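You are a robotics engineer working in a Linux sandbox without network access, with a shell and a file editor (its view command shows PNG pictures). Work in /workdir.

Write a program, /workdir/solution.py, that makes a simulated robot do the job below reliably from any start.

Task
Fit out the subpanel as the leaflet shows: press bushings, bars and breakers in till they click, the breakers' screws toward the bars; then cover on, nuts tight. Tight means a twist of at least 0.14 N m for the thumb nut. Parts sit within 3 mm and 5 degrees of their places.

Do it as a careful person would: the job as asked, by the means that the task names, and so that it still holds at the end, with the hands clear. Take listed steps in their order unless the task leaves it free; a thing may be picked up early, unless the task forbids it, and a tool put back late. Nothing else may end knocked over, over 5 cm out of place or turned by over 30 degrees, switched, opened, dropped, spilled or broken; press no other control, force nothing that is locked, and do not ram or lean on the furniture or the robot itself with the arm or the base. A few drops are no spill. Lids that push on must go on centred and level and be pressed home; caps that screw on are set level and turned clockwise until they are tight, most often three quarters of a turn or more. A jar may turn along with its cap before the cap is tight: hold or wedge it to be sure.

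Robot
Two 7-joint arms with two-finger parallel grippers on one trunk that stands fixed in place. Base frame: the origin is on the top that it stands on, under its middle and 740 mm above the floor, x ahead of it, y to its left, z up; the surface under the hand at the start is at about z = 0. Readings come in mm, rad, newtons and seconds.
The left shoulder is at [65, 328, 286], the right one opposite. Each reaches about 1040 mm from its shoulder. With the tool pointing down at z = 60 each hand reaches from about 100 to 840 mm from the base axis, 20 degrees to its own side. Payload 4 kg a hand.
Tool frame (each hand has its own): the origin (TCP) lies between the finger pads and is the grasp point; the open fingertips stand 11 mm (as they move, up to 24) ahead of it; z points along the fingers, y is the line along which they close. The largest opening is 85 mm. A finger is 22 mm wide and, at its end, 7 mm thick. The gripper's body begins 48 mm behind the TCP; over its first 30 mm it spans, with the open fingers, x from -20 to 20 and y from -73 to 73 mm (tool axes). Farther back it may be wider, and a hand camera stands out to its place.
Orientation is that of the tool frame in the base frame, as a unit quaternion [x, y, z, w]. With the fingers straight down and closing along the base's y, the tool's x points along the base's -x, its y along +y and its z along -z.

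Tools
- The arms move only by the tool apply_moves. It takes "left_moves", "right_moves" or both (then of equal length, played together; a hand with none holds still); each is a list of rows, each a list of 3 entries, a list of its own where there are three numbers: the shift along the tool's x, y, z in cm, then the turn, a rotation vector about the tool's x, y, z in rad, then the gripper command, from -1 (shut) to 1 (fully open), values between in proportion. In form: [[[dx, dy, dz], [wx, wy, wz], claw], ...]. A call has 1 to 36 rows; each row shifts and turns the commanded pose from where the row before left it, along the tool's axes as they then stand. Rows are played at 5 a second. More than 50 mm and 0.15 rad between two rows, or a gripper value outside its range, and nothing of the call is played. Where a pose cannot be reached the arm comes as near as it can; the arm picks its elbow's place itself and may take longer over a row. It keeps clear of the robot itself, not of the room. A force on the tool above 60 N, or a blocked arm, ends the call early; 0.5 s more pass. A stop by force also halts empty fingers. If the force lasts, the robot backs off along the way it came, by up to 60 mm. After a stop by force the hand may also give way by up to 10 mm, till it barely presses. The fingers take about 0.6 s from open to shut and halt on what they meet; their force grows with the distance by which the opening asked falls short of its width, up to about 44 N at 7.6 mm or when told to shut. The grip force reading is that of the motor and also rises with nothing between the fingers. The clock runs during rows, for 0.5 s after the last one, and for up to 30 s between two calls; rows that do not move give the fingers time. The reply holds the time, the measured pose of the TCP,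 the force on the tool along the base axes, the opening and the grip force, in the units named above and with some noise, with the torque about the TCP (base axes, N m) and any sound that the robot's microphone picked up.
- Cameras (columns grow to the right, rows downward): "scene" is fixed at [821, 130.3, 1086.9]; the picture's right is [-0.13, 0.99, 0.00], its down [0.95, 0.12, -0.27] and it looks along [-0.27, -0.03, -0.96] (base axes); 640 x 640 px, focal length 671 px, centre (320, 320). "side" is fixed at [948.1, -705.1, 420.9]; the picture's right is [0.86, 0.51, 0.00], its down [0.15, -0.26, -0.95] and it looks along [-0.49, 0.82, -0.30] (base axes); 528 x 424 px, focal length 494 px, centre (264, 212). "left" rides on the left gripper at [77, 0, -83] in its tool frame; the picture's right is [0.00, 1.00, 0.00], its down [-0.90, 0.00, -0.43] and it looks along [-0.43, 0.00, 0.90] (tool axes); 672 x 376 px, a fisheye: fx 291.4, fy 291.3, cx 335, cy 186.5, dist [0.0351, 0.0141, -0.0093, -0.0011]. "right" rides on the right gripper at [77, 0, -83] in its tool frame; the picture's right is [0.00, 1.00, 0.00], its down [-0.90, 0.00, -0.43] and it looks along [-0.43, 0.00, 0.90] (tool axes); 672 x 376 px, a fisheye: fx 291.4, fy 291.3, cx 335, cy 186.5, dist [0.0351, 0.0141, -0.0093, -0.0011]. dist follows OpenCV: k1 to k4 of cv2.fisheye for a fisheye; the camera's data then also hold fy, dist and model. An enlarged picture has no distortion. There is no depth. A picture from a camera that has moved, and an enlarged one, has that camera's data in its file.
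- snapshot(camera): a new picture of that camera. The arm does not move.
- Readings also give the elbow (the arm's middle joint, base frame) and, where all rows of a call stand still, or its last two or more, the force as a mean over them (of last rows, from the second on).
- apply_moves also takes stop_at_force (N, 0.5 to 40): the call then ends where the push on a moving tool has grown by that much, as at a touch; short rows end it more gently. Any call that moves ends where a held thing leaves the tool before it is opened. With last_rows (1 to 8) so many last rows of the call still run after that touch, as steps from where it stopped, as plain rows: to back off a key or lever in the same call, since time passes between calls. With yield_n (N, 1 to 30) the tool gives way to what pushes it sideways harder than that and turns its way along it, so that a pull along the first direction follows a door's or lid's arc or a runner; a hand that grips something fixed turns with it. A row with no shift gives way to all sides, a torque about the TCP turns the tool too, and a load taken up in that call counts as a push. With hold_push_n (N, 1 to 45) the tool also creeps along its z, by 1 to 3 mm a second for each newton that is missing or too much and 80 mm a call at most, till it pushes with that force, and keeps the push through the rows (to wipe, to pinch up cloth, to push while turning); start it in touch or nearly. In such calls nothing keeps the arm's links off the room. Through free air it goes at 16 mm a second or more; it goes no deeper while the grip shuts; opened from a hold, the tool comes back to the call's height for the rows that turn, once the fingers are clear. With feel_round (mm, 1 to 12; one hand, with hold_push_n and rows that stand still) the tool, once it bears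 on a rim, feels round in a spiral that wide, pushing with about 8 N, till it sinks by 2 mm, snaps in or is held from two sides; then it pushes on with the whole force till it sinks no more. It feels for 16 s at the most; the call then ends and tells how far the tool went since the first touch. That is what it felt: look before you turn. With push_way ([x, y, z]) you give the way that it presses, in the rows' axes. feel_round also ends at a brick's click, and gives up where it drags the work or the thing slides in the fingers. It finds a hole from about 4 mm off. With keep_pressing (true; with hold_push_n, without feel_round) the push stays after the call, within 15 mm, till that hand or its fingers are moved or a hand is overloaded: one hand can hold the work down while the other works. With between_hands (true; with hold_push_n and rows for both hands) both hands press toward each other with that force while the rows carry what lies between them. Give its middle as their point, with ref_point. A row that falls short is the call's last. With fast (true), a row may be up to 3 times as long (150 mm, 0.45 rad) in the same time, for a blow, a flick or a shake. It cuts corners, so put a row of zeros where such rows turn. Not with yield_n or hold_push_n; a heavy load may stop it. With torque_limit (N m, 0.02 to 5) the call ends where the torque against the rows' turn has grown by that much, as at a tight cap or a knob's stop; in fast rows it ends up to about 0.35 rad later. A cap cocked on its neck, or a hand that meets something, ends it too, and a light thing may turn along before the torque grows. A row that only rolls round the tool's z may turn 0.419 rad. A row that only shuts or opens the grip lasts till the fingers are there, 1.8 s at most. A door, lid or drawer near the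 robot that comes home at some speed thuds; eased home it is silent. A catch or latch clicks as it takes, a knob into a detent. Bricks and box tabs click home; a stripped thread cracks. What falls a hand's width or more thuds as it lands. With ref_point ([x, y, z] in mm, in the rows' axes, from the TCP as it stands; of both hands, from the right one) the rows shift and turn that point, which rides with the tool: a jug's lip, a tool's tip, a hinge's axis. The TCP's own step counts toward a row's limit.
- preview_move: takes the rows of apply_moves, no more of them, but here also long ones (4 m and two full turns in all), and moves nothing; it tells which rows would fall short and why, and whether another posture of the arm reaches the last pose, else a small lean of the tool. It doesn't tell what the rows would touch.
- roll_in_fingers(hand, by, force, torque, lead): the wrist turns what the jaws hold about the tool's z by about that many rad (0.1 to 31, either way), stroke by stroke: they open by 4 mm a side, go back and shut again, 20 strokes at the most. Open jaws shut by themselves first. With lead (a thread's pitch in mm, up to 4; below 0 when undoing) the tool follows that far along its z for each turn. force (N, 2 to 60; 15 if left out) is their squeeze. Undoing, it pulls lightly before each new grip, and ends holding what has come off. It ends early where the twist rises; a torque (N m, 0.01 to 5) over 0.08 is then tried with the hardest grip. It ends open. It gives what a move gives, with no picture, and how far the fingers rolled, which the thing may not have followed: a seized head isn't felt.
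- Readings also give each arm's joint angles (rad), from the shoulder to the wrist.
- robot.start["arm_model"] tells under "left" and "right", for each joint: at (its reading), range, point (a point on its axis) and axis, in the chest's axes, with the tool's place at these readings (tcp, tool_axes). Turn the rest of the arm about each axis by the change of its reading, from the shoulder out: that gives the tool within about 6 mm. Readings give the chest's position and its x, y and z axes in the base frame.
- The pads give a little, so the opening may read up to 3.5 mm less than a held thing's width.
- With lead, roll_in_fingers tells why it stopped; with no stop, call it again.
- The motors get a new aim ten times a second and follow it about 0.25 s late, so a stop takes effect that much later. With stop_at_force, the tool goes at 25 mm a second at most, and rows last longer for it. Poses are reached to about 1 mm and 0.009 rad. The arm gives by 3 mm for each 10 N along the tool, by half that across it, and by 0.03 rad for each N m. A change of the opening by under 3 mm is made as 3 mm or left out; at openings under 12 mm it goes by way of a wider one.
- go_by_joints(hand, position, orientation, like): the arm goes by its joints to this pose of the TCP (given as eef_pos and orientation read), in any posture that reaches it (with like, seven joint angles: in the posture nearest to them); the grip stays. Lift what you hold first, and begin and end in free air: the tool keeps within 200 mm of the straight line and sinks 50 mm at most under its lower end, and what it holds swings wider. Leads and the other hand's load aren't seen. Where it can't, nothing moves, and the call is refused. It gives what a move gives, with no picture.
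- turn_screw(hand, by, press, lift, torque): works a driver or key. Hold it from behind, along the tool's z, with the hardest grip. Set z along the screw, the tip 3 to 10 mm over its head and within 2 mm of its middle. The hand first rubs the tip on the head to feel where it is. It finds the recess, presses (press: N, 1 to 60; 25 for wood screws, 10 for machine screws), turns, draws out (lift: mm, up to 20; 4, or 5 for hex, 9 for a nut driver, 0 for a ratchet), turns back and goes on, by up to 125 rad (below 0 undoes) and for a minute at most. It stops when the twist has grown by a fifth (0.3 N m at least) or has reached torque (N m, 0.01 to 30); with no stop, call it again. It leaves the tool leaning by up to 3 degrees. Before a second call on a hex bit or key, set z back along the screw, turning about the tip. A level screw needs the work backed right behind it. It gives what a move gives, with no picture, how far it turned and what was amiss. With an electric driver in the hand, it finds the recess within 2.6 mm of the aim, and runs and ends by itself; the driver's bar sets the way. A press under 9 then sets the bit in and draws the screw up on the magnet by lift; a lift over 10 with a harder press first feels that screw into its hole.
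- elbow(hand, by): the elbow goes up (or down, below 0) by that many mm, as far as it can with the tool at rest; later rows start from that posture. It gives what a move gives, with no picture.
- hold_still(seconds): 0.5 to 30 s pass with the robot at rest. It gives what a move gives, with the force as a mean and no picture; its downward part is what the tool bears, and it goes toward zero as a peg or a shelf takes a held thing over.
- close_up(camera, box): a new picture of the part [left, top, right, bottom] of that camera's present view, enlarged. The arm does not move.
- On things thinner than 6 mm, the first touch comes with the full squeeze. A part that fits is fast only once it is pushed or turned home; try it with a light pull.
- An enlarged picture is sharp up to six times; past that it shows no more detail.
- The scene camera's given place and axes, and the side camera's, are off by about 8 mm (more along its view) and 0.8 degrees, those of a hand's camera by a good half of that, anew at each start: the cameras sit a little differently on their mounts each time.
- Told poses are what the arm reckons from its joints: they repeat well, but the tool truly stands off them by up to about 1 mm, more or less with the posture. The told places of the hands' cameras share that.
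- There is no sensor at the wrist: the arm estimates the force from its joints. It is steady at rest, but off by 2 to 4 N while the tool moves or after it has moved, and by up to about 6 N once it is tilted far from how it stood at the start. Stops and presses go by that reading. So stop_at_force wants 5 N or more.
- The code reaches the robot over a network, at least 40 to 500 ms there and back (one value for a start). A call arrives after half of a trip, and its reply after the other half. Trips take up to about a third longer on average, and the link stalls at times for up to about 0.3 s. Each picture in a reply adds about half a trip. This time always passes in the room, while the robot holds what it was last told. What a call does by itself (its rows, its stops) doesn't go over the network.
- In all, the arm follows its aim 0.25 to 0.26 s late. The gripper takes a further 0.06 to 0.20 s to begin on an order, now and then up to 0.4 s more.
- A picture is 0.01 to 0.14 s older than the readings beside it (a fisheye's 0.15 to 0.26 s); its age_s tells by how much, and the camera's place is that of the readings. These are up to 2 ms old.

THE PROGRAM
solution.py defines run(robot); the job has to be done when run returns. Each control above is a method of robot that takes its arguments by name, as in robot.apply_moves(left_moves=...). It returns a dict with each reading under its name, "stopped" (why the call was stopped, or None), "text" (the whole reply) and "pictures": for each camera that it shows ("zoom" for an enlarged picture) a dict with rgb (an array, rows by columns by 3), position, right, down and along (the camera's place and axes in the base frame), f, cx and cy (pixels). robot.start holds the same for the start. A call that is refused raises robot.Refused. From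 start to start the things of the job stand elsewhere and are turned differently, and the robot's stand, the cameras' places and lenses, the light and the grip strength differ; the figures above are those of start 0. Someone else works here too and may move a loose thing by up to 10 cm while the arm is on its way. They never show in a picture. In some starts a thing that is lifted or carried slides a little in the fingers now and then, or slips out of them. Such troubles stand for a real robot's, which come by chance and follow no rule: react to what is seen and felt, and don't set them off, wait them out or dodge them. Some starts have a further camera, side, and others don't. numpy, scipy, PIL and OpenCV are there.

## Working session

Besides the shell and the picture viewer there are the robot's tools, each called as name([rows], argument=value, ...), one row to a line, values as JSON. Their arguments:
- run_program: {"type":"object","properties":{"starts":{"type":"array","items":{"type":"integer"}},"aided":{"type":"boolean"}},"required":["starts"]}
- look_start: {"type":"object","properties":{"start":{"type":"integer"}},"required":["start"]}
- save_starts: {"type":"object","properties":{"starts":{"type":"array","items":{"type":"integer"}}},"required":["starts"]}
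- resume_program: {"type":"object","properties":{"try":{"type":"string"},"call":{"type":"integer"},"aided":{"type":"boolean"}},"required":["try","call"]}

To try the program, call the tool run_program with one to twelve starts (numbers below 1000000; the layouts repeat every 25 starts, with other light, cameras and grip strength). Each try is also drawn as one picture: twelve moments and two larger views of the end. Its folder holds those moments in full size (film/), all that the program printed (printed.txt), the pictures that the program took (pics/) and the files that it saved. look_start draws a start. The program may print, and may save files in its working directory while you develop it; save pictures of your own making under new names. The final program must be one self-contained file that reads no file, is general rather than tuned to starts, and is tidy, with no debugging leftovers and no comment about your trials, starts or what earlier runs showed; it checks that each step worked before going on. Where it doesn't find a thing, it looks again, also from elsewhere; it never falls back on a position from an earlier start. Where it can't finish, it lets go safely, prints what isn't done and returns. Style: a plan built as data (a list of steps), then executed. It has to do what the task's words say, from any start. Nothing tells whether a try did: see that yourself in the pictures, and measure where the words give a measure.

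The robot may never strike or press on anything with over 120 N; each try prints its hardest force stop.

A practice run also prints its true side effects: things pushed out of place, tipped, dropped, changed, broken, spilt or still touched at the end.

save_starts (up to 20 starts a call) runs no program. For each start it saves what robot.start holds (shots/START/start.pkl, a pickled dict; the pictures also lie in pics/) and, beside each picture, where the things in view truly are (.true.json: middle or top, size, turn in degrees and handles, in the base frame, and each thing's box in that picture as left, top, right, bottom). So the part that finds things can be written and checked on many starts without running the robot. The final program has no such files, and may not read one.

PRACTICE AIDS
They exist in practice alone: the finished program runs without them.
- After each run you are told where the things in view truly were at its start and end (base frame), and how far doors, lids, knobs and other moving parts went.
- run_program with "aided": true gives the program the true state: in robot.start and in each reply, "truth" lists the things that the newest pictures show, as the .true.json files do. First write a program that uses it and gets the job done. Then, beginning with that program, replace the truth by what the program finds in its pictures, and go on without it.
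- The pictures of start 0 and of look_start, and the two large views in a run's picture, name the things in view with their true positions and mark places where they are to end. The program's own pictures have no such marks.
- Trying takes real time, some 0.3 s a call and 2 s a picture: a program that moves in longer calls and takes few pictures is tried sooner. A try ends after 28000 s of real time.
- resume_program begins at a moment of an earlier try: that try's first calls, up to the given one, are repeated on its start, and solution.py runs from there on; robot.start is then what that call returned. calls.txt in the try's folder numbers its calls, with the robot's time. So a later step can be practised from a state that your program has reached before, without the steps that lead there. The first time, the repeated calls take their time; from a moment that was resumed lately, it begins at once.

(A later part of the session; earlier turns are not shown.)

```bash
cd /workdir/dev/src; cat f_finding.py g_world.py
```

```text
# ---------------------------------------------------------------- finding parts

HUES = {"red": (0, 0.5), "coral": (-33, 0.33), "orange": (-42, 0.45), "brass": (-75, 0.3),
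        "green": (-152, 0.2), "blue": (132, 0.28)}
SHADES = {"black": (-3, -0.35), "grey": (-0.7, 0.2), "white": (0, 2), "silver": (-0.6, 2),
          "dull": (-3, -0.1)}
LEANS = [turn(16 * DEG * (np.cos(way) * X + np.sin(way) * Y)) for way in np.arange(8) * np.pi / 4]
FAMILIES = sorted({kind.shape: [other for other in KINDS.values() if other.shape is kind.shape]
                   for kind in KINDS.values()}.values(), key=lambda kinds: -kinds[0].shape.radius)


@dataclass(eq=False)
class Part:
    kind: Kind
    frame: np.ndarray
    score: float = 0.0

    @property
    def middle(self):
        return carry(self.frame, self.kind.shape.middle)

    @property
    def corners(self):
        return carry(self.frame, self.kind.shape.corners)

    @property
    def blocks(self):
        return self.kind.shape.blocks(self.frame)

    @property
    def screen(self):
        return self.kind.shape, self.frame, 0.5

    def distance(self, other):
        return distances(self.blocks, other.blocks).min()

    def keep_face(self, earlier):
        """Takes a part that looks the same both ways up to lie as it was last known to."""
        if self.kind.reversible and self.frame[:3, 2] @ earlier.frame[:3, 2] < 0:
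            self.frame = self.frame @ self.kind.flip

    def update(self, seen):
        seen.keep_face(self)
        self.kind, self.frame, self.score = seen.kind, seen.frame, seen.score

    def is_near(self, other, within):
        return np.linalg.norm(self.middle - other.middle) < within

    def lies_on(self, seat, within):
        """Whether the part stands as it would on the seat, and no farther off than this."""
        distance, angle = min((gap(self.frame @ same, seat) for same in self.kind.symmetries), key=lambda each: each[1])
        return distance < within and angle < (12 if self.kind.round else 5) * DEG


def likeness(colour, tones):
    """How well each tone matches the colour, from 0 to 1."""
    chroma = np.hypot(tones[:, 0], tones[:, 1])
    if colour in HUES:
        hue, least = HUES[colour]
        off = np.angle((tones[:, 0] + 1j * tones[:, 1]) * np.exp(-1j * hue * DEG))
        return np.exp(-(off / (30 * DEG)) ** 4) / (1 + (0.75 * least / (chroma + 1e-6)) ** 6)
    low, high = SHADES[colour]
    off = np.maximum(0, np.maximum(low - tones[:, 2], tones[:, 2] - high))
    return np.exp(-(off / 0.4) ** 2) / (1 + (chroma / 0.25) ** 6)


def judged(kinds, frame, view, others):
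    """A part of each of the kinds, which share one shape, scored by its edges and its colours."""
    shape = kinds[0].shape
    edges, count = agreement(shape, frame, view, others, 1.5 * shape.grain)
    edges *= min(1, 2.5 * count / (1 + len(shape.edges_seen_from(carry(inverse(frame), view.frame[:3, 3])))))
    labels, tones = patch_tones(view, shape, frame, others)
    parts = []
    for kind in kinds:
        score = edges
        for label, colour in kind.colours.items():
            found = np.sort(likeness(colour, tones[labels == label]))
            match = (found[len(found) // 3:].sum() + 0.25) / (len(found) - len(found) // 3 + 0.3)
            score *= 1 - (0.15 if label == "metal" else 0.6) * (1 - match)
        parts.append(Part(kind, frame, score))
    return parts


def find_panel(view):
    """The panel's rough frame in a picture of the whole bench."""
    shape, centre = PANEL.shape, np.array([450, 0, BOARD_TOP])
    peaks = search(view, shape, turned_about(shape, UPRIGHT, centre, 4 * DEG), pose(centre + Z * 25), 300, 3, 6)
    frames = [fit(shape, frame, view, (8, 6, 5, 4, 3, 3, 3), (30, 30, 0.1, 0.01, 0.01, 0.2)) for _, frame in peaks]
    return ranked(judged([PANEL], frame, view, [])[0] for frame in frames)[0].frame


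def family(kind):
    return next(kinds for kinds in FAMILIES if kind in kinds)


def likeliest(parts, before, worth=lambda part: part.score):
    """The best of the parts, where one like the earlier sighting is given the benefit of the doubt."""
    return max(parts, key=lambda part: worth(part) * (1.2 if part.kind is before.kind else 1)
               * (1.1 if gap(part.frame, before.frame)[1] < 1 else 1))


def ranked(parts):
    return sorted(parts, key=lambda part: -part.score)


def distinct(parts, count):
    """The likeliest of the parts that lie in different places."""
    chosen = []
    for part in ranked(parts):
        if not any(part.is_near(other, 0.6 * part.kind.shape.radius) for other in chosen):
            chosen.append(part)
    return chosen[:count]


def levelled(kind, frame):
    """The frame tipped into the nearest of the kind's rests."""
    up = max((frame[:3, :3] @ rest[2] for rest, _ in kind.rests), key=lambda way: way[2])
    if kind.round and abs(frame[2, 2]) < 0.7:
        up = unit(Z - frame[:3, 2] * frame[2, 2])
    middle = carry(frame, kind.shape.middle)
    return pose(middle, turn(swing_between(up, Z))) @ pose(-middle) @ frame


def clearance(kind, frame, floor):
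    corners = carry(frame, kind.shape.corners)
    return (corners[:, 2] - floor(kind, corners)).min()


def grounded(kind, frame, view, floor):
    """The frame, slid along the line of sight until the thing rests on the floor."""
    sight = unit(carry(frame, kind.shape.middle) - view.frame[:3, 3])
    return shifted(frame, sight * clearance(kind, frame, floor) / -sight[2])


def polished(kinds, frame, view, floor, others, lean):
    """Parts of these kinds, fitted from the frame on; `lean` tells how freely they may tilt."""
    kind, shape, close = kinds[0], kinds[0].shape, view.camera in HANDS

    def fitted(start, reaches):
        rise = 8
        if not close or clearance(kind, start, floor) < 4:
            start, rise = grounded(kind, start, view, floor), 0.3
        return fit(shape, start, view, np.multiply(reaches, shape.grain), (10, 10, rise, lean, lean, 0.2), others)

    frame, parts = fitted(fitted(frame, (4, 4, 3)), (3, 3, 2)), []
    if kind.reversible and frame[2, 2] < -0.3:
        frame = frame @ kind.flip
    for twin in [np.eye(4)] + [spin(Z * np.pi)] * ("metal" in kind.colours):
        parts += judged(kinds, fitted(frame @ twin, (2.5, 2, 1.5, 1.2)), view, others)
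    for part in parts:
        part.score *= (1 - lean * (0.25 if close else 0.7)) * (0.85 if clearance(kind, part.frame, floor) > 4 else 1)
    return parts


def refined(kinds, rough, view, floor, others, reach=12):
    """Parts of these kinds that the view shows near a rough frame, the likeliest first."""
    kind, shape, close = kinds[0], kinds[0].shape, view.camera in HANDS
    middle, level = carry(rough, shape.middle), levelled(kind, rough)

    def starts(frame, tilts):
        yaws = (0,) if kind.round else np.array([-5, 0, 5]) * shape.grain / shape.radius
        turned = [pose(middle, tilt @ turn(Z * yaw)) @ pose(-middle) @ frame for tilt, yaw in product(tilts, yaws)]
        guesses = [moved for guess in turned for moved in nearer_and_farther(view, shape, guess, (-15, 0, 15) if close else (0,))]
        return [found for _, found in search(view, shape, guesses, pose(middle), reach, 1.5 * shape.grain, 1)]

    trials = [(frame, 0.002) for frame in starts(level, [UPRIGHT]) + [level] * close]
    if kind.leans or gap(level, rough)[1] > 0.05:
        trials += [(frame, 0.15) for frame in starts(level, LEANS) + starts(rough, [UPRIGHT]) + [rough] * close]
    return ranked(part for frame, lean in trials for part in polished(kinds, frame, view, floor, others, lean))


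def sightings(kinds, areas, floor, others, count):
    """Likely parts of these kinds, the likeliest first.  An area is a view, a frame on the board and a reach."""
    kind, shape, peaks = kinds[0], kinds[0].shape, []
    for view, centre, reach in areas:
        place = np.r_[centre[:2, 3], floor(kind, centre[:3, 3])]
        guesses = [frame for rest, span in kind.rests[:None if kind.leans else 1]
                   for frame in turned_about(shape, centre[:3, :3] @ rest, place, 6 * shape.grain / shape.radius, span)]
        plane = pose(carry(guesses[-1], shape.middle), centre[:3, :3])
        for score, frame in search(view, shape, guesses, plane, reach, 2 * shape.grain, count):
            peaks.append((score + max(part.score for part in judged(kinds, frame, view, others)), frame, view))
    chosen = []
    for _, frame, view in sorted(peaks, key=lambda peak: -peak[0]):
        middle = carry(frame, shape.middle)
        near = [other for other, _ in chosen if np.linalg.norm(carry(other, shape.middle) - middle) < 0.5 * shape.radius]
        if len(chosen) < count and len(near) < 2 + kind.leans:
            chosen.append((frame, view))
    return ranked(part for frame, view in chosen for part in refined(kinds, frame, view, floor, others))


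def tumbled(kinds, windows, floor, others, count):
    """Parts of these kinds that lie in any way at all, the likeliest first.  A window is a view and a point."""
    kind, shape = kinds[0], kinds[0].shape
    peaks = [(score, frame, view) for view, centre in windows for score, frame in search_all_ways(view, shape, kind.round, centre)]
    fitted = []
    for _, frame, view in sorted(peaks, key=lambda peak: -peak[0])[:12 * count]:
        spread = (10, 10, 8 if view.camera in HANDS else 1, 0.2, 0.2, 0.2)
        frame = fit(shape, frame, view, np.multiply((0.14, 0.1, 0.07), shape.radius), spread, others)
        fitted.append((max(part.score for part in judged(kinds, frame, view, others)), frame, view))
    chosen = []
    for _, frame, view in sorted(fitted, key=lambda each: -each[0]):
        if len(chosen) < count and all(gap(frame, other)[0] > 8 or gap(frame, other)[1] > 0.25 for other, _ in chosen):
            chosen.append((frame, view))
    starts = [(start, view) for frame, view in chosen
              for start in [grounded(kind, frame, view, floor)] + [frame] * (view.camera in HANDS)]
    return ranked(part for frame, view in starts for part in polished(kinds, frame, view, floor, others, 0.15))


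def slid(shape, guesses, view, reach, count):
    """The guesses, slid across the line of sight to where they match best."""
    plane = pose(carry(guesses[0], shape.middle), view.frame[:3, :3] @ FINGERS_DOWN)
    return [frame for _, frame in search(view, shape, guesses, plane, reach, 0.8 * shape.grain ** 3, count)]


def in_fingers(expected, tool, pads, view, own):
    """The part as the view shows it between the pads, where it may have slid and swivelled."""
    kind, shape = expected.kind, expected.kind.shape
    angles = (0, -0.1, 0.1, -0.2, 0.2, -0.35, 0.35)
    guesses = [nudged(expected.frame, pads, np.r_[0 * Z, tool[:3, 1] * angle]) for angle in angles]
    side = 0.7 if own else 3
    spread = (5, side, 4, 0.02 * side, 0.15 if kind.leans and kind.small else 0.04, 0.02 * side)
    starts = guesses[:3] + [frame for guess in guesses for frame in slid(shape, [guess], view, 12, 2)]
    _, frame = best_fit(shape, starts, view, (3, 3, 2, 2, 1.5, 1, 0.8), spread, expected=expected.frame, axes=tool[:3, :3])
    twins = [frame]
    if "metal" in kind.colours:
        twins.append(fit(shape, frame @ spin(Z * np.pi), view, (1.5, 1), spread, axes=tool[:3, :3]))
    return likeliest([part for twin in twins for part in judged(family(kind), twin, view, [])], expected)


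def near_seat(kind, seat, view, others):
    """The part as the view shows it on or beside its seat."""
    starts = [seat] + slid(kind.shape, [seat], view, 12, 2)
    _, frame = best_fit(kind.shape, starts, view, (3, 3, 2, 2, 1.5, 1), (5, 5, 2, 0.05, 0.05, 0.05), others=others, expected=seat)
    return judged([kind], frame, view, others)[0]
# ---------------------------------------------------------------- what is known of the bench

TILE = 118.0
NEAR_TILES = list(product((-270, -50, 170, 390), (-155, 70)))
TILES = list(product((-490, -270, -50, 170, 390, 610), (-155, 70, 295)))
SURE, LIKELY, FAINT = 0.55, 0.46, 0.33


class World:
    """The panel, the parts that are in it and the things that lie about.

    leads: parts that may be there; ghosts: parts that were believed to be there and were not.
    before: for the kind last taken, the overview and the loose parts at that time; change: where the overview differs now.
    """

    def __init__(self, rig, cameras):
        self.rig, self.cameras = rig, cameras
        self.bench = self.panel = self.overview = self.change = None
        self.loose, self.leads, self.ghosts, self.seats = [], [], [], []
        self.lifted, self.pictures, self.before = set(), {}, {}
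        stand = Shape(1e3).block(-65, 65, -65, 65, 0, 900)
        for x, y, _ in (arm.shoulder for arm in rig.arms.values()):
            stand.block(x - 50, x + 50, y - 50, y + 50, 0, 190)
        self.stand = stand.done().blocks(np.eye(4))

    def things(self, without=None):
        seated = [Part(kind, self.panel @ seat) for kind, seat in self.seats]
        return [Part(PANEL, self.panel)] + seated + [part for part in self.loose if part is not without]

    def screens(self, without=None):
        return [thing.screen for thing in self.things(without)]

    def obstacles(self, without=None):
        """Blocks round everything; the bench is set a little lower, since fingertips work close above it."""
        if self.bench is None:
            return np.r_[self.stand, BENCH.blocks(pose(Z * 280))]
        blocks = [BENCH.blocks(shifted(self.bench, -Z * 1.5)), self.stand]
        for thing in self.things(without):
            blocks.append(thing.blocks)
            blocks[-1][:, 3:6] += 12 * (thing.kind is LEAFLET)
        return np.concatenate(blocks)

    def over_panel(self, points):
        x, y, _ = carry(inverse(self.panel), points).T
        return (np.abs(x) < 122) & (np.abs(y) < 97)

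    def floor(self, kind, points):
        """The height at which a thing of this kind would lie at each of the points."""
        x, y, _ = carry(inverse(self.bench), points).T
        covered = any(seated is COVER for seated, _ in self.seats)
        within = RIM + 2 if covered else RIM if kind is COVER else np.where(np.abs(y) < 38, SLOT_FLOOR, FLOOR)
        heights = BOARD_TOP + np.where(self.over_panel(points), within, 12 * (kind is COVER))
        return heights * ((np.abs(x) < 356) & (np.abs(y + 50) < 166) & (kind is not LEAFLET))

    def fallen(self, kind, frame, score):
        return Part(kind, shifted(frame, -Z * clearance(kind, frame, self.floor)), score)

    def missing(self, kind):
        return kind.count - sum(thing.kind is kind for thing in self.things())

    def is_at_source(self, part):
        return any(part.is_near(other, part.kind.shape.radius / 2) for other in self.before[part.kind][1])

    def is_background(self, part):
        """Whether the scene camera shows just what it showed at this place before such a part was taken."""
        if part.kind not in self.before or self.is_at_source(part):
            return False
        points = carry(part.frame, part.kind.shape.points[::3])
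        shown = self.overview.shows(points + Z * 2, self.screens(part))
        return shown.mean() > 0.4 and np.mean(sample(self.change, self.overview.project(points[shown])[0]) > 0) < 0.3

    def belief(self, part, instead_of=None):
        """The part's score, less where it has misled before or nothing has changed, and nothing within another thing."""
        solid = np.concatenate([self.stand] + [thing.blocks for thing in self.things(instead_of)])
        if part.kind is not LEAFLET and distances(part.blocks, solid).min() < -8:
            return 0.0
        return part.score * 0.8 ** sum(part.is_near(ghost, 15) for ghost in self.ghosts) * 0.4 ** self.is_background(part)

    def admit(self, parts, least):
        """Takes on those of the parts that are still missing and likely enough; tells whether there were any."""
        count = len(self.loose)
        for part in ranked(parts):
            if part.score > least and self.missing(part.kind) > 0 and self.belief(part) > least:
                part.keep_face(next((lead for lead in self.leads if lead.kind is part.kind and lead.is_near(part, 25)), part))
                self.loose.append(part)
        return len(self.loose) > count

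    def doubt(self, part):
        self.loose.remove(part)
        self.leads.append(part)

    def mistrust(self, part):
        self.doubt(part)
        self.ghosts.append(part)

    def take(self, part):
        self.before = {part.kind: (self.overview, [other for other in self.loose if other.kind is part.kind])}
        self.change = differences(self.overview, self.overview)
        self.loose.remove(part)
        self.lifted.add(part.kind)

    def build_in(self, part, seat):
        self.loose.remove(part)
        self.seats.append((part.kind, seat))
        self.before = {}

    def mask(self, view, kind):
        """Keeps searches off known things; the panel is searched only for what may have dropped into it."""
        view.pass_over(self.screens()[kind in self.lifted:] + [(edge, self.bench, 0) for edge in BENCH_EDGES])
        return view

    # ---- with the scene camera; the arms must be out of its way

    def scene(self, kind, x, y):
        """A picture of one tile of the bench; large things need the whole view."""
        if kind.small and (x, y) not in self.pictures:
            self.pictures[x, y] = self.cameras.look("scene", carry(self.bench, rectangle(x, x, y, y, 20, -TILE - 47)))
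        return self.pictures[x, y] if kind.small else self.overview

    def survey(self):
        """Brings the list of loose things up to date; what is not seen clearly becomes a lead."""
        self.pictures, self.overview = {}, self.cameras.overview()
        for earlier, _ in self.before.values():
            self.change = differences(earlier, self.overview)
        for part in [part for part in self.loose if not self.still_there(part)]:
            self.doubt(part)
        for last, kinds in product((False, True), FAMILIES):
            kinds = [kind for kind in kinds if self.missing(kind) > 0]
            if kinds:
                areas = [(self.mask(self.scene(kinds[0], x, y), None), self.bench @ pose((x, y, 0)), TILE)
                         for x, y in (NEAR_TILES if kinds[0].small else TILES)]
                found = sightings(kinds, areas, self.floor, self.screens(), 4 + 3 * sum(map(self.missing, kinds)))
                self.admit(found, FAINT if last and not kinds[0].clamps else SURE)
                self.leads += found * last

    def still_there(self, part):
        place, shape, screens = carry(inverse(self.bench), part.middle)[:2], part.kind.shape, self.screens(part)
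        view = self.scene(part.kind, *min(TILES, key=lambda centre: np.abs(place - centre).max()))
        if view.shows(part.corners + Z * 3, screens).mean() < 0.25:
            return True
        reaches = np.multiply((4, 3, 2, 2, 1.5), shape.grain)
        frame = fit(shape, part.frame, view, reaches, (4, 4, 0.5, 0.02, 0.02, 0.05), screens)
        seen = judged([part.kind], frame, view, screens)[0]
        return seen.score > 0.3 and seen.is_near(part, 3 * shape.grain)

    # ---- where to look for a missing part

    def promising(self, kind, parts):
        parts = [part for part in parts if part.kind is kind and part.score > 0.25 and self.belief(part) > 0.25]
        return distinct(parts, self.missing(kind) + 2)

    def leads_to(self, kind):
        return self.promising(kind, self.leads)

    def changes(self, kind):
        """Parts at the places that have changed since one was taken; the place that it left comes last."""
        if kind not in self.before:
            return []
        self.overview.pass_over([part.screen for part in self.loose])
        change, found = self.change * self.overview.unexplained, []
        _, labels, _, middles = cv2.connectedComponentsWithStats(cv2.dilate(np.uint8(change > 0), np.ones((5, 5))))
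        amounts = np.bincount(labels.ravel(), change.ravel())
        for k in np.argsort(-amounts)[:4]:
            guess = pose(self.overview.point_at(middles[k], 45), self.bench[:3, :3]) @ pose(-kind.shape.middle)
            if amounts[k] > max(3, amounts.max() / 25):
                found.append(Part(kind, grounded(kind, guess, self.overview, self.floor), FAINT))
        return sorted(found, key=self.is_at_source)

    def hints(self, kind):
        """What the scene camera shows that could be such a part, however it lies."""
        self.pictures = {}
        return self.promising(kind, [part for x, y in TILES for part in self.spotted(
            kind, self.scene(kind, x, y), carry(self.bench, (x, y, 0)))])

    def everywhere(self, kind):
        """Parts that it may have been taken for, and then places all over the bench, the panel first."""
        lookalikes = [part for part in self.loose if part.kind is not kind and part.kind in family(kind)]
        for part in lookalikes:
            self.loose.remove(part)
            yield part
        places = [(x, y) for x, y in product((-60, 60), (-45, 45))] + sorted(TILES, key=np.linalg.norm)
        for x, y in places:
            yield self.fallen(kind, self.bench @ pose((x, y, 0)), 0.0)

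    def spotted(self, kind, view, place):
        """Parts of this kind that the view shows within a tile round the place, however they lie."""
        spots = place + np.array(list(product((-75, 0, 75), (-75, 0, 75), [0]))) @ self.bench[:3, :3].T
        spots[:, 2] = self.floor(kind, spots) + 0.45 * kind.shape.radius
        screens, view = self.screens(), self.mask(view, kind)
        found = sightings([kind], [(view, pose(spot, self.bench[:3, :3]), WINDOW) for spot in spots], self.floor, screens, 4)
        return found + tumbled([kind], [(view, spot) for spot in spots if kind.small], self.floor, screens, 6)

    # ---- with a hand's camera

    def close_view(self, hand, part):
        return self.cameras.look(hand, ball(part.middle, part.kind.shape.radius + 45))

    def recognised(self, view, rough):
        """The likeliest part that the view shows at a rough sighting, however it lies."""
        kinds, screens = family(rough.kind), self.screens(rough)
        view.pass_over(screens[1:])
        found, worth = refined(kinds, rough.frame, view, self.floor, screens, 14), partial(self.belief, instead_of=rough)
        if worth(likeliest(found, rough, worth)) < SURE and rough.kind.small:
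            found = ranked(found + tumbled(kinds, [(view, rough.middle)], self.floor, screens, 10))[:30]
        return likeliest(found, rough, worth)

    def discover(self, hand, lead):
        """Looks for a part at the lead, or else all round it; gives what was seen."""
        found = [self.recognised(self.close_view(hand, lead), lead)] if lead.score else []
        if not self.admit(found, SURE):
            view = self.cameras.look(hand, ball(lead.middle, TILE + 30))
            for rough in self.promising(lead.kind, self.spotted(lead.kind, view, lead.middle)):
                found.append(self.recognised(self.close_view(hand, rough), rough))
            self.admit(found, SURE)
        return found

    def inspect(self, hand, target):
        """Measures the target and its neighbours; tells whether it lies where it was seen before."""
        view = self.close_view(hand, target)
        seen = self.recognised(view, target)
        steady = seen.is_near(target, 10)
        if (seen.score < FAINT) if steady else (self.belief(seen, target) < LIKELY):
            self.mistrust(target)
            raise Trouble(f"the {target.kind.name} is not where it was seen")
        target.update(seen)
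        for part in self.loose:
            if part is not target and part.kind.leans and part.kind.small and part.distance(target) < 28:
                view.pass_over([])
                seen = likeliest(refined(family(part.kind), part.frame, view, self.floor, self.screens(part), 6), part)
                if seen.score > 0.5:
                    part.update(seen)
        return steady

    def measured(self, view, shape, frame, screens, spread):
        starts = [frame @ pose(step) for step in (0 * Z, *ball(0 * Z, 2.5)[[0, 1, 3, 4]])]
        return best_fit(shape, starts, view, (4, 3, 3, 2, 1.5, 1.5, 1, 1), spread, expected=frame, others=screens)

    def measure_panel(self, hand, held=()):
        """Sets the panel's frame to what this hand's camera shows."""
        view = self.cameras.look(hand, carry(self.panel, PANEL.shape.corners))
        score, frame = self.measured(view, PANEL.shape, self.panel, [*self.screens()[1:], *held],
                                     (5, 5, 2, 0.003, 0.003, 0.02))
        if score < 0.45:
            raise Trouble("the panel is not seen clearly")
        self.panel = frame

    def measure_stud(self, hand, place, held):
        """Sets the panel's frame by the cover that lies on it, and then by the stud at this place."""
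        lid, foot = pose(Z * RIM), pose(place)
        view = self.cameras.look(hand, ball(carry(self.panel, place), 90))
        score, cover = self.measured(view, COVER.shape, self.panel @ lid, held, (3, 3, 1, 0.003, 0.003, 0.01))
        if score < 0.3:
            raise Trouble("the cover is not seen clearly")
        panel = cover @ inverse(lid)
        view = self.cameras.look(hand, ball(carry(panel, place), 25))
        stud = fit(STUD, panel @ foot, view, (1.5, 1.2, 1, 0.8, 0.8), (0.8, 0.8, 0.1, 0.001, 0.001, 0.001), held)
        self.panel = stud @ inverse(foot)
```

```bash
cd /workdir/dev/src; cat i_job.py
```

```text
# ---------------------------------------------------------------- doing the job

PATIENCE, NUT_TWIST, NUT_PITCH, NUT_TRAVEL = 12, 0.25, 0.8, 4.2
PROBES = [0 * Z] + [circle(0, 0, radius, 0, 8)[k] for radius in (1.7, 3.4) for k in (0, 4, 2, 6, 1, 5, 3, 7)]


class Lost(Trouble):
    """A part was looked for everywhere and not found."""
    weight = 4


class Job:
    """held: the grip of each hand that holds something; failures: tool frames that did not serve in this step."""

    def __init__(self, robot):
        self.rig = Rig(robot)
        self.cameras = Cameras(self.rig)
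        self.world = World(self.rig, self.cameras)
        self.held, self.failures, self.step = {}, [], None
        self.unfound, self.retakes = {}, 0

    def planner(self):
        return Planner(self.rig, self.world, self.step, self.failures)

    # ---- getting about

    def move(self, hand, goal, opening=None):
        width = round(max(self.rig.width(hand), opening or 0))
        body = self.held[hand].body if hand in self.held else hand_shape(width).blocks
        self.rig.travel(hand, goal, body, np.r_[self.world.obstacles(), self.rig.blocks(OTHER[hand])], opening)

    def rise(self, hand, by):
        self.rig.sure(self.rig.go(hand, shifted(self.rig.aims[hand], Z * by), step=25))

    def park(self, *hands):
        for hand in hands:
            bearing, arm = SIDE[hand] * 65 * DEG, self.rig.arms[hand]
            goal = fingers_down(np.r_[arm.shoulder[:2], HIGH] + turn(Z * bearing) @ X * 430, bearing)
            if self.world.bench is None:
                self.rise(hand, HIGH - self.rig.tool(hand)[2, 3])
                if self.rig.joints(hand)[1] < -0.2:
                    self.rise(hand, 30)
                    self.rig.sure(self.rig.by_joints(hand, goal, arm.posture(goal)))
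            if gap(self.rig.tool(hand), goal)[0] > 20:
                self.move(hand, goal)

    # ---- getting ready

    def panel_sighting(self, camera, rough):
        view = self.cameras.look(camera, carry(rough, PANEL.shape.corners))
        score, frame = sight_panel(view, rough)
        if score < 0.5:
            raise Trouble(f"the {camera} camera does not show the panel clearly")
        return view.told, frame

    def calibrate(self, hand, rough):
        """Looks at the panel from three sides, and at the own fingers; gives the panel's frame."""
        arm, tools, sightings, pads = self.rig.arms[hand], [], [], []

        def ease(tool):
            angles = arm.posture(raised(tool, HIGH))
            return -1 if angles is None else min(0.25, arm.slack(angles))

        for yaw, lean in ((70, 0), (0, -22), (-70, 0)):
            bearing = heading(rough[:3, 3] - arm.shoulder) + SIDE[hand] * yaw * DEG
            tools.append(max((self.cameras.aim(hand, rough[:3, 3] + Z * 25, 270, bearing, (lean + more) * DEG)
                              for more in (0, -12, 12, -24, 24)), key=ease))
        self.move(hand, raised(tools[0], HIGH))
        for tool in tools:
            self.rig.travel(hand, tool, hand_shape(85).blocks, np.r_[self.world.stand, BENCH.blocks(shifted(rough, Z * 100))])
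            sightings.append(self.panel_sighting(hand, rough))
            view = self.cameras.look(hand, carry(self.rig.tool(hand), ball(PADS.middle, 65) * [0.4, 1, 0.4]))
            score, frame = sight_pads(view, self.rig.tool(hand))
            if score > 0.6:
                pads.append((view.told, frame, self.rig.tool(hand)))
        if not pads:
            raise Trouble(f"the {hand} camera does not show its fingers clearly")
        self.park(hand)
        return self.cameras.align(hand, sightings, pads)

    def get_ready(self):
        """Finds the panel, and corrects the three cameras' places by it."""
        self.park(*HANDS)
        self.cameras.mounts.update({camera: np.eye(4) for camera in self.cameras.mounts})
        rough = find_panel(self.cameras.overview())
        told, seen = self.panel_sighting("scene", rough)
        mean = np.mean([self.calibrate(hand, rough) for hand in HANDS], 0)
        panel = pose(mean[:3, 3], turn(Z * heading(mean[:3, 0])))
        self.cameras.mounts["scene"] = inverse(told) @ panel @ inverse(seen) @ told
        self.world.panel, self.world.bench = panel, raised(panel, BOARD_TOP)

    # ---- knowing where everything is

    def look_for(self, lead):
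        move = self.planner().looking(lead.middle)
        if move is None:
            return []
        self.failures.append(move.tool)
        self.park(OTHER[move.hand])
        self.move(move.hand, move.tool, 85)
        return self.world.discover(move.hand, lead)

    def follow_up(self, kind, leads):
        """Looks at one lead after another while a part of the kind is missing; gives what was seen."""
        found = []
        for lead in leads:
            try:
                found += self.look_for(lead)
            except Trouble:
                self.recover()
            if not self.world.missing(kind):
                break
        return found

    def hunt(self, kinds):
        """Looks with the hands' cameras for what is missing of these kinds, in the likeliest places first."""
        world, found = self.world, []
        for leads in (world.changes, world.leads_to, world.hints, world.everywhere):
            for kind in kinds:
                if world.missing(kind) and (leads != world.everywhere or kind is self.step.kind):
                    if leads == world.hints:
                        self.park(*HANDS)
                    found += self.follow_up(kind, leads(kind))
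            world.admit(found, FAINT if leads == world.everywhere else LIKELY)
        self.unfound.update({kind: world.missing(kind) for kind in kinds})

    def at_hand(self):
        return [part for part in self.world.loose if part.kind is self.step.kind]

    def take_stock(self):
        """Accounts for every part, since one that is not known of could be knocked or built in."""
        self.park(*HANDS)
        self.world.survey()
        if not self.at_hand():
            self.unfound.pop(self.step.kind, None)
        self.hunt([kind for kinds in FAMILIES for kind in kinds
                   if kind.clamps and self.world.missing(kind) > self.unfound.get(kind, 0)])
        self.unfound = {kind: min(count, self.world.missing(kind)) for kind, count in self.unfound.items()}
        self.world.leads = []
        if not self.at_hand():
            raise Lost(f"no {self.step.kind.name} is seen")

    # ---- taking, passing on and letting go

    def holds(self, hand):
        return self.rig.asked[hand] == 0 and self.rig.width(hand) > 6

    def holds_squarely(self, hand, grip):
        return self.holds(hand) and -4.5 < self.rig.width(hand) - grip.width < 2.5

    def keeps(self, hand):
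        if not self.holds(hand):
            raise Trouble(f"the {self.held[hand].kind.name} has left the {hand} hand")

    def close_on(self, hand, grip, tool, opening):
        """Goes in, feeling for anything in the way, and shuts the fingers."""
        start = backed(tool, 30)
        self.rig.sure(self.rig.go(hand, start, opening))
        self.rig.settle(hand, start)
        stopped = self.rig.go(hand, tool, step=5, stop_at_force=10)["stopped"]
        fault = f"did not get to the {grip.kind.name}: {stopped}"
        if gap(self.rig.tool(hand), tool)[0] < 3:
            self.rig.grip(hand, 0)
            if self.holds_squarely(hand, grip):
                self.held[hand] = grip
                return
            fault = f"shut to {self.rig.width(hand)} mm, not on the {grip.kind.name}"
            self.rig.grip(hand, opening)
        self.failures.append(tool)
        self.rig.go(hand, start, step=25)
        raise Trouble(f"the {hand} hand {fault}")

    def choose(self):
        """The next move to take a part; where there is none, the parts are first looked at again from close by."""
        move = self.planner().next_pick()
        if move is None:
            for part in self.at_hand():
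                self.world.doubt(part)
            self.hunt([self.step.kind])
            move = self.planner().next_pick()
        if move is None:
            raise Trouble(f"no {self.step.kind.name} can be taken")
        return move

    def pick(self, move):
        hand, part = move.hand, move.part
        self.park(OTHER[hand])
        if part.kind is COVER and not self.world.over_panel(part.corners).any():
            self.sight_open_panel_for_cover(move)
        for _ in range(3):
            self.failures.append(move.tool)
            self.move(hand, backed(move.tool, LOOK_BACK), move.opening)
            steady = self.world.inspect(hand, part)
            self.failures.pop()
            move = self.planner().picking([part], [hand])
            if move is None:
                raise Trouble(f"the {part.kind.name} lies otherwise than it seemed")
            distance, angle = gap(self.rig.tool(hand), backed(move.tool, LOOK_BACK))
            if steady and distance < 30 and angle < 0.3:
                break
        self.move(hand, backed(move.tool, LOOK_BACK), move.opening)
        try:
            if not steady:
                raise Trouble(f"the sightings of the {part.kind.name} do not agree")
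            self.close_on(hand, move.grip, move.tool, move.opening)
        except Trouble:
            self.world.mistrust(part)
            raise
        self.world.take(part)
        self.rise(hand, max(30, 100 - part.corners[:, 2].min()))

    def sight_open_panel_for_cover(self, move):
        seating = self.planner().seating(move.hand, move.grip)
        if seating:
            self.move(move.hand, shifted(seating.tool, Z * 130))
            self.world.measure_panel(move.hand)

    def examine(self, hand, holder):
        """Measures with one hand's camera how the part sits in the holder's fingers."""
        grip, tool = self.held[holder], self.rig.tool(holder)
        if not self.holds_squarely(holder, grip):
            raise Trouble(f"the {grip.kind.name} has slipped in the {holder} hand")
        expected = grip.part(tool)
        view = self.cameras.look(hand, np.r_[expected.corners, ball(expected.middle, grip.kind.shape.radius + 8)])
        seen = in_fingers(expected, tool, carry(tool, Z * (fingertip(grip.width) - 5)), view, hand == holder)
        if seen.score < 0.25:
            raise Trouble(f"the {grip.kind.name} is not seen in the {holder} hand")
        self.held[holder] = Grip(seen.kind, inverse(seen.frame) @ tool, grip.width, grip.seats, measured=True)
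        return seen

    def hand_over(self, move):
        giver, taker, opening = move.hand, OTHER[move.hand], min(85, move.taker.width + 14)
        self.move(giver, move.tool)
        for _ in range(2):
            tool = self.held[giver].part(self.rig.tool(giver)).frame @ move.taker.frame
            self.move(taker, backed(tool, STANDOFF), opening)
            part = self.examine(taker, giver)
            distance, angle = gap(tool, part.frame @ move.taker.frame)
            if part.kind is not move.taker.kind or angle > 1:
                self.park(taker)
                return
            if distance < 5 and angle < 0.1:
                break
        tool = part.frame @ move.taker.frame
        if distances(move.taker.hand(tool, 14), self.rig.blocks(giver)).min() < 1:
            raise Trouble(f"the {part.kind.name} has slid too far to be passed on")
        self.close_on(taker, move.taker, tool, opening)
        del self.held[giver]
        self.rig.grip(giver, move.opening)
        self.rig.sure(self.rig.go(giver, backed(self.rig.tool(giver), 70), step=25))
        self.park(giver)

    def lower(self, hand, tool, beyond):
        """Goes down to the tool's frame and beyond until something is felt."""
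        self.rig.go(hand, shifted(tool, -Z * beyond), step=2.5, stop_at_force=7)
        self.keeps(hand)

    def height_over(self, hand, tool):
        return self.rig.tool(hand)[2, 3] - tool[2, 3]

    def release(self, hand):
        """Counts the held part as lying where it now is."""
        part = self.held.pop(hand).part(self.rig.tool(hand))
        part.score = SURE
        self.world.loose.append(part)
        return part

    def let_go(self, hand, opening):
        for _ in range(3):
            if self.rig.force(hand)[2] > 8:
                self.rig.go(hand, shifted(self.rig.aims[hand], Z * (self.rig.force(hand)[2] - 4) / STIFFNESS))
        part = self.release(hand)
        self.rig.grip(hand, opening)
        return part

    def set_down(self, hand):
        move = self.planner().setting_down(hand, self.held[hand])
        if move is None:
            raise Trouble(f"there is no room to lay the {self.held[hand].kind.name} down")
        self.failures.append(move.tool)
        self.move(hand, shifted(move.tool, Z * HOVER))
        self.rig.sure(self.rig.go(hand, shifted(move.tool, Z * 25)))
        self.lower(hand, move.tool, 14)
        self.let_go(hand, max(move.opening, self.rig.width(hand) + 8))
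        self.rise(hand, LOOK_BACK)

    # ---- bringing a part to its seat

    def in_hand(self, hand):
        return [self.held[hand].part(self.rig.tool(hand)).screen] if hand in self.held else []

    def sight_open_panel(self, hand):
        self.world.measure_panel(hand, self.in_hand(hand))

    def sight_nothing(self, hand):
        """The cover hides the panel, which was measured just before the cover was taken."""

    def sight_stud(self, hand):
        if hand in self.held:
            self.world.measure_stud(hand, self.step.place, self.in_hand(hand))

    def hover(self, hand):
        """Measures the held part and its seat from just above; gives the move that seats it."""
        for _ in range(3):
            move = self.planner().seating(hand, self.held[hand])
            if move:
                self.move(hand, shifted(move.tool, Z * HOVER))
                self.examine(hand, hand)
                self.step.sight(self, hand)
                move = self.planner().seating(hand, self.held[hand])
            if move and gap(self.rig.tool(hand), move.tool)[1] < 0.3:
                return move
        raise Trouble(f"the {self.step.kind.name} sits badly in the {hand} hand")

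    def probe(self, hand, tool):
        """Touches down at the tool's frame, then all round it while the part stands on the rim of its seat."""
        step, clicks, touches = self.step, self.rig.clicks, []

        def touch(offset):
            target = shifted(tool, self.world.panel[:3, :3] @ (offset + np.array(step.aside) / 4))
            if touches:
                clear = tool[2, 3] + max(step.touch + 7, self.height_over(hand, tool) + 3)
                self.rise(hand, clear - self.rig.aims[hand][2, 3])
            self.rig.sure(self.rig.go(hand, raised(target, self.rig.aims[hand][2, 3])))
            self.lower(hand, target, 6)
            if step.forces and self.rig.clicks == clicks and 1.8 < self.height_over(hand, tool) - step.touch < 5:
                self.rig.push(hand, step.forces[0])
            return self.height_over(hand, tool) - step.touch

        for offset in PROBES:
            height = touch(offset)
            touches.append((height + 0.15 * np.linalg.norm(offset), offset))
            if self.rig.clicks > clicks:
                return height < 4
            if height < max(1.8, np.median([each for each, _ in touches]) - 2.5):
                return True
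        return touch(min(touches, key=lambda each: each[0])[1]) < 4

    def bring_home(self, hand):
        """Lowers the held part into its seat; gives the move that has it there."""
        for _ in range(2):
            move = self.hover(hand)
            beside = shifted(move.tool, self.world.panel[:3, :3] @ self.step.aside + Z * self.step.above)
            self.rig.sure(self.rig.go(hand, shifted(beside, Z * (HOVER - self.step.above))))
            if not self.rig.go(hand, beside, step=5, stop_at_force=10)["stopped"]:
                drift = (self.rig.tool(hand) - beside)[:3, 3] * [1, 1, 0]
                if self.probe(hand, shifted(move.tool, -drift)):
                    return move
            self.keeps(hand)
            self.rise(hand, HOVER - self.height_over(hand, move.tool))
        self.failures.append(move.tool)
        self.unfound.clear()
        self.world.leads.append(Part(self.step.kind, self.world.panel @ self.step.seat, SURE))
        raise Trouble(f"the {self.step.kind.name} does not go into its place")

    def in_place(self, hand, part, within=3.5):
        """Whether the hand's camera shows the part on the step's seat."""
        seat = self.world.panel @ self.step.seat
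        view = self.cameras.look(hand, ball(carry(seat, part.kind.shape.middle), part.kind.shape.radius + 15))
        seen = near_seat(part.kind, seat, view, self.world.screens(part)[1:])
        if seen.score > 0.3:
            part.frame = seen.frame
        return seen.score > 0.25 and seen.lies_on(seat, within)

    def retake(self):
        """Grips a part that has come to lie on the step's seat; gives the move that has it there, or None."""
        step, seat = self.step, self.world.panel @ self.step.seat
        part = next((part for part in self.at_hand() if part.lies_on(seat, 9)), None)
        may_be_fast = step.kind is NUT or (step.forces and self.clicked())
        if part is None or (self.retakes > 1 and not may_be_fast):
            return None
        self.retakes += 1
        move = Planner(self.rig, self.world, step, self.failures, part).retaking()
        if move:
            self.failures.append(move.tool)
            self.park(OTHER[move.hand])
            self.move(move.hand, shifted(move.tool, Z * LOOK_BACK), move.opening)
            step.sight(self, move.hand)
        if not (move and self.in_place(move.hand, part, step.leeway)):
            raise Trouble(f"the {step.kind.name} lies badly on its seat")
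        move.tool = self.world.panel @ step.seat @ inverse(seat) @ move.tool
        self.close_on(move.hand, move.grip, shifted(move.tool, Z * step.touch / 2), move.opening)
        self.world.take(part)
        return move

    # ---- making it fast

    def clicked(self):
        """Whether more clicks were heard than the parts that are known to be in account for."""
        return self.rig.clicks > len(self.world.seats)

    def press_from_above(self, hand, yaw):
        """Presses on the part with the tips of the shut fingers until it clicks."""
        top = carry(self.world.panel @ self.step.seat, self.step.top)
        tool, clicks = fingers_down(top + Z * fingertip(0), yaw), self.rig.clicks
        self.rig.grip(hand, 0)
        self.rig.sure(self.rig.go(hand, shifted(tool, Z * 15)))
        self.rig.go(hand, shifted(tool, -Z * 5), step=2.5, stop_at_force=7)
        for force in (30, 38, 45):
            if self.rig.clicks == clicks:
                self.rig.push(hand, force)
        for _ in range(6):
            if self.rig.clicks == clicks and 35 < self.rig.force(hand)[2] < 51:
                self.rig.go(hand, shifted(self.rig.aims[hand], -Z * 1.5))
        self.rig.go(hand, shifted(tool, Z * HOVER), step=20)

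    def press_in(self, move, clicks):
        """Presses the part until it clicks: in the grip first, then with shut fingers from above."""
        hand = move.hand
        for force in self.step.forces:
            if self.rig.clicks == clicks:
                self.rig.push(hand, force)
        part = self.let_go(hand, move.opening)
        self.rise(hand, HOVER)
        if self.rig.clicks == clicks:
            if not self.in_place(hand, part):
                raise Trouble(f"the {part.kind.name} stands badly in its place")
            self.press_from_above(hand, heading(move.tool[:3, 0]))
        if not self.clicked():
            raise Trouble(f"the {part.kind.name} did not click")
        return part

    def lay_on(self, move, _):
        self.rig.push(move.hand, 10)
        part = self.let_go(move.hand, move.opening)
        self.rise(move.hand, HOVER + 40)
        if not self.in_place(move.hand, part):
            raise Trouble("the cover does not lie flat on the panel")
        return part

    def roll(self, hand):
        """Turns the nut until the twist stops it at once; gives how far each go went that ended on the twist."""
        twists = []
        for _ in range(6):
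            reply = self.rig.call("roll_in_fingers", hand=hand, by=24, force=20, torque=NUT_TWIST, lead=NUT_PITCH)
            if "twist" in (reply["stopped"] or ""):
                twists.append(reply["fingers rolled"])
            if reply["stopped"] and reply["fingers rolled"] < 1:
                break
        return twists

    def screw_on(self, move, _):
        """Tightens the nut.  One that is upside down looks no different, but slides down the stud."""
        hand = move.hand
        self.rig.push(hand, 5)
        if move.grip.measured and self.height_over(hand, move.tool) < NUT_TRAVEL / 2:
            self.held[hand] = Grip(NUT, NUT.flip @ move.grip.frame, move.grip.width, False)
            self.rise(hand, HOVER)
            raise Trouble("the nut is upside down")
        nut, twists = self.release(hand), self.roll(hand)
        self.rig.grip(hand, max(move.opening, self.rig.width(hand)))
        self.rise(hand, HOVER)
        if not self.in_place(hand, nut, self.step.leeway):
            raise Trouble("the nut is not on its stud")
        if not twists and (nut.frame - self.world.panel @ self.step.seat)[2, 3] < NUT_TRAVEL / 3:
            nut.frame = nut.frame @ NUT.flip
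        if not twists or twists[-1] > 1:
            raise Trouble("the nut is not tight")
        return nut

    # ---- one step of the plan

    def advance(self):
        """Brings the step nearer to its end; tells whether it is done."""
        clicks, move = self.rig.clicks, None
        if not self.held:
            self.take_stock()
            move = self.retake()
            if move is None:
                self.pick(self.choose())
        if move is None:
            (hand, grip), planner = next(iter(self.held.items())), self.planner()
            if planner.seating(hand, grip):
                move = self.bring_home(hand)
            elif planner.handing(hand, grip):
                self.hand_over(planner.handing(hand, grip))
            else:
                self.set_down(hand)
        if move:
            self.world.build_in(self.step.action(self, move, clicks), self.step.seat)
        return move is not None

    def fit_part(self, step):
        if step is not self.step:
            self.step, self.failures, self.retakes = step, [], 0
        if not any(self.advance() for _ in range(10)):
            raise Trouble(f"the {step.kind.name} cannot be brought upright")

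    def recover(self):
        """Notes where a part was dropped, lays down what is still held and takes the hands clear."""
        for hand in sorted(HANDS, key=lambda hand: hand in self.held):
            tool = self.rig.tool(hand)
            if hand in self.held:
                self.rig.grip(hand, 0)
                if not self.holds(hand):
                    grip = self.held.pop(hand)
                    self.world.leads.append(self.world.fallen(grip.kind, grip.part(tool).frame, SURE))
            if tool[2, 3] < 170:
                self.rig.go(hand, shifted(tool, Z * 60), step=20)
            if hand in self.held:
                self.set_down(hand)
            self.park(hand)

    def persist(self, name, action):
        """Tries an action until it works, tidying up after each failure; tells whether it did."""
        spent = 0
        while spent < PATIENCE:
            try:
                if spent:
                    self.recover()
                action()
                return True
            except Trouble as trouble:
                print(f"{name}: {trouble}")
                spent += trouble.weight
        return False


# ---------------------------------------------------------------- the plan

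@dataclass(eq=False)
class Step:
    """One part to go to its place, which is given in the panel's frame.

    The part comes down `aside` from its seat until it is `above` it, and first bears on it `touch` mm high.
    It is pressed with the `forces` in the grip, and after that on its `top`.  It counts as on its seat
    when it is seen within `leeway`.  The hand may lean by `steepest`.
    """
    name: str
    kind: Kind
    place: tuple
    action: callable = Job.press_in
    sight: callable = Job.sight_open_panel
    aside: tuple = (0, 0, 0)
    above: float = 12.0
    touch: float = 0.0
    forces: tuple = ()
    top: tuple = (0, 0, 0)
    leeway: float = 3.5
    steepest: float = 32 * DEG

    @property
    def seat(self):
        return pose(self.place)


SLOTS = [("60 A", 1.5), ("20 A", 3), ("15 A", 4), ("15 A", 5), ("30 A", 6), ("20 A", 7), ("15 A", 8)]
PLAN = [
    *(Step(f"bushing {number}", KINDS["bushing"], (x, y, 2.0), touch=1.4, forces=(15, 24), top=(0, 0, 16))
      for number, (x, y) in enumerate(HOLES, 1)),
    *(Step(name, KINDS[name], (x, y, FLOOR), touch=2.8, forces=(15, 24, 32), top=(0, 0, 21))
      for name, (x, y) in HOLDERS.items()),
    *(Step(f"{rating} breaker in slot {int(slot)}", KINDS[f"{rating} breaker"], (slot_x(slot), 0, SLOT_FLOOR),
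           aside=(2.5, 0, 0), touch=1.7, forces=(15, 24, 32), top=(0, -9, 58), steepest=20 * DEG)
      for rating, slot in SLOTS),
    Step("cover", COVER, (0, 0, RIM), Job.lay_on, Job.sight_nothing, above=26, steepest=8 * DEG),
    *(Step(f"thumb nut {number}", NUT, (x, y, RIM + 2), Job.screw_on, Job.sight_stud, above=18, touch=NUT_TRAVEL,
           leeway=7, steepest=5 * DEG) for number, (x, y) in enumerate(STUDS, 1)),
]


def run(robot):
    job, left = Job(robot), list(PLAN)
    if job.persist("getting ready", job.get_ready):
        while left and job.persist(left[0].name, partial(job.fit_part, left[0])):
            left.pop(0)
    job.persist("taking the hands clear", job.recover)
    print("Not done: " + ", ".join(step.name for step in left) if left else "The subpanel is fitted out.")
```

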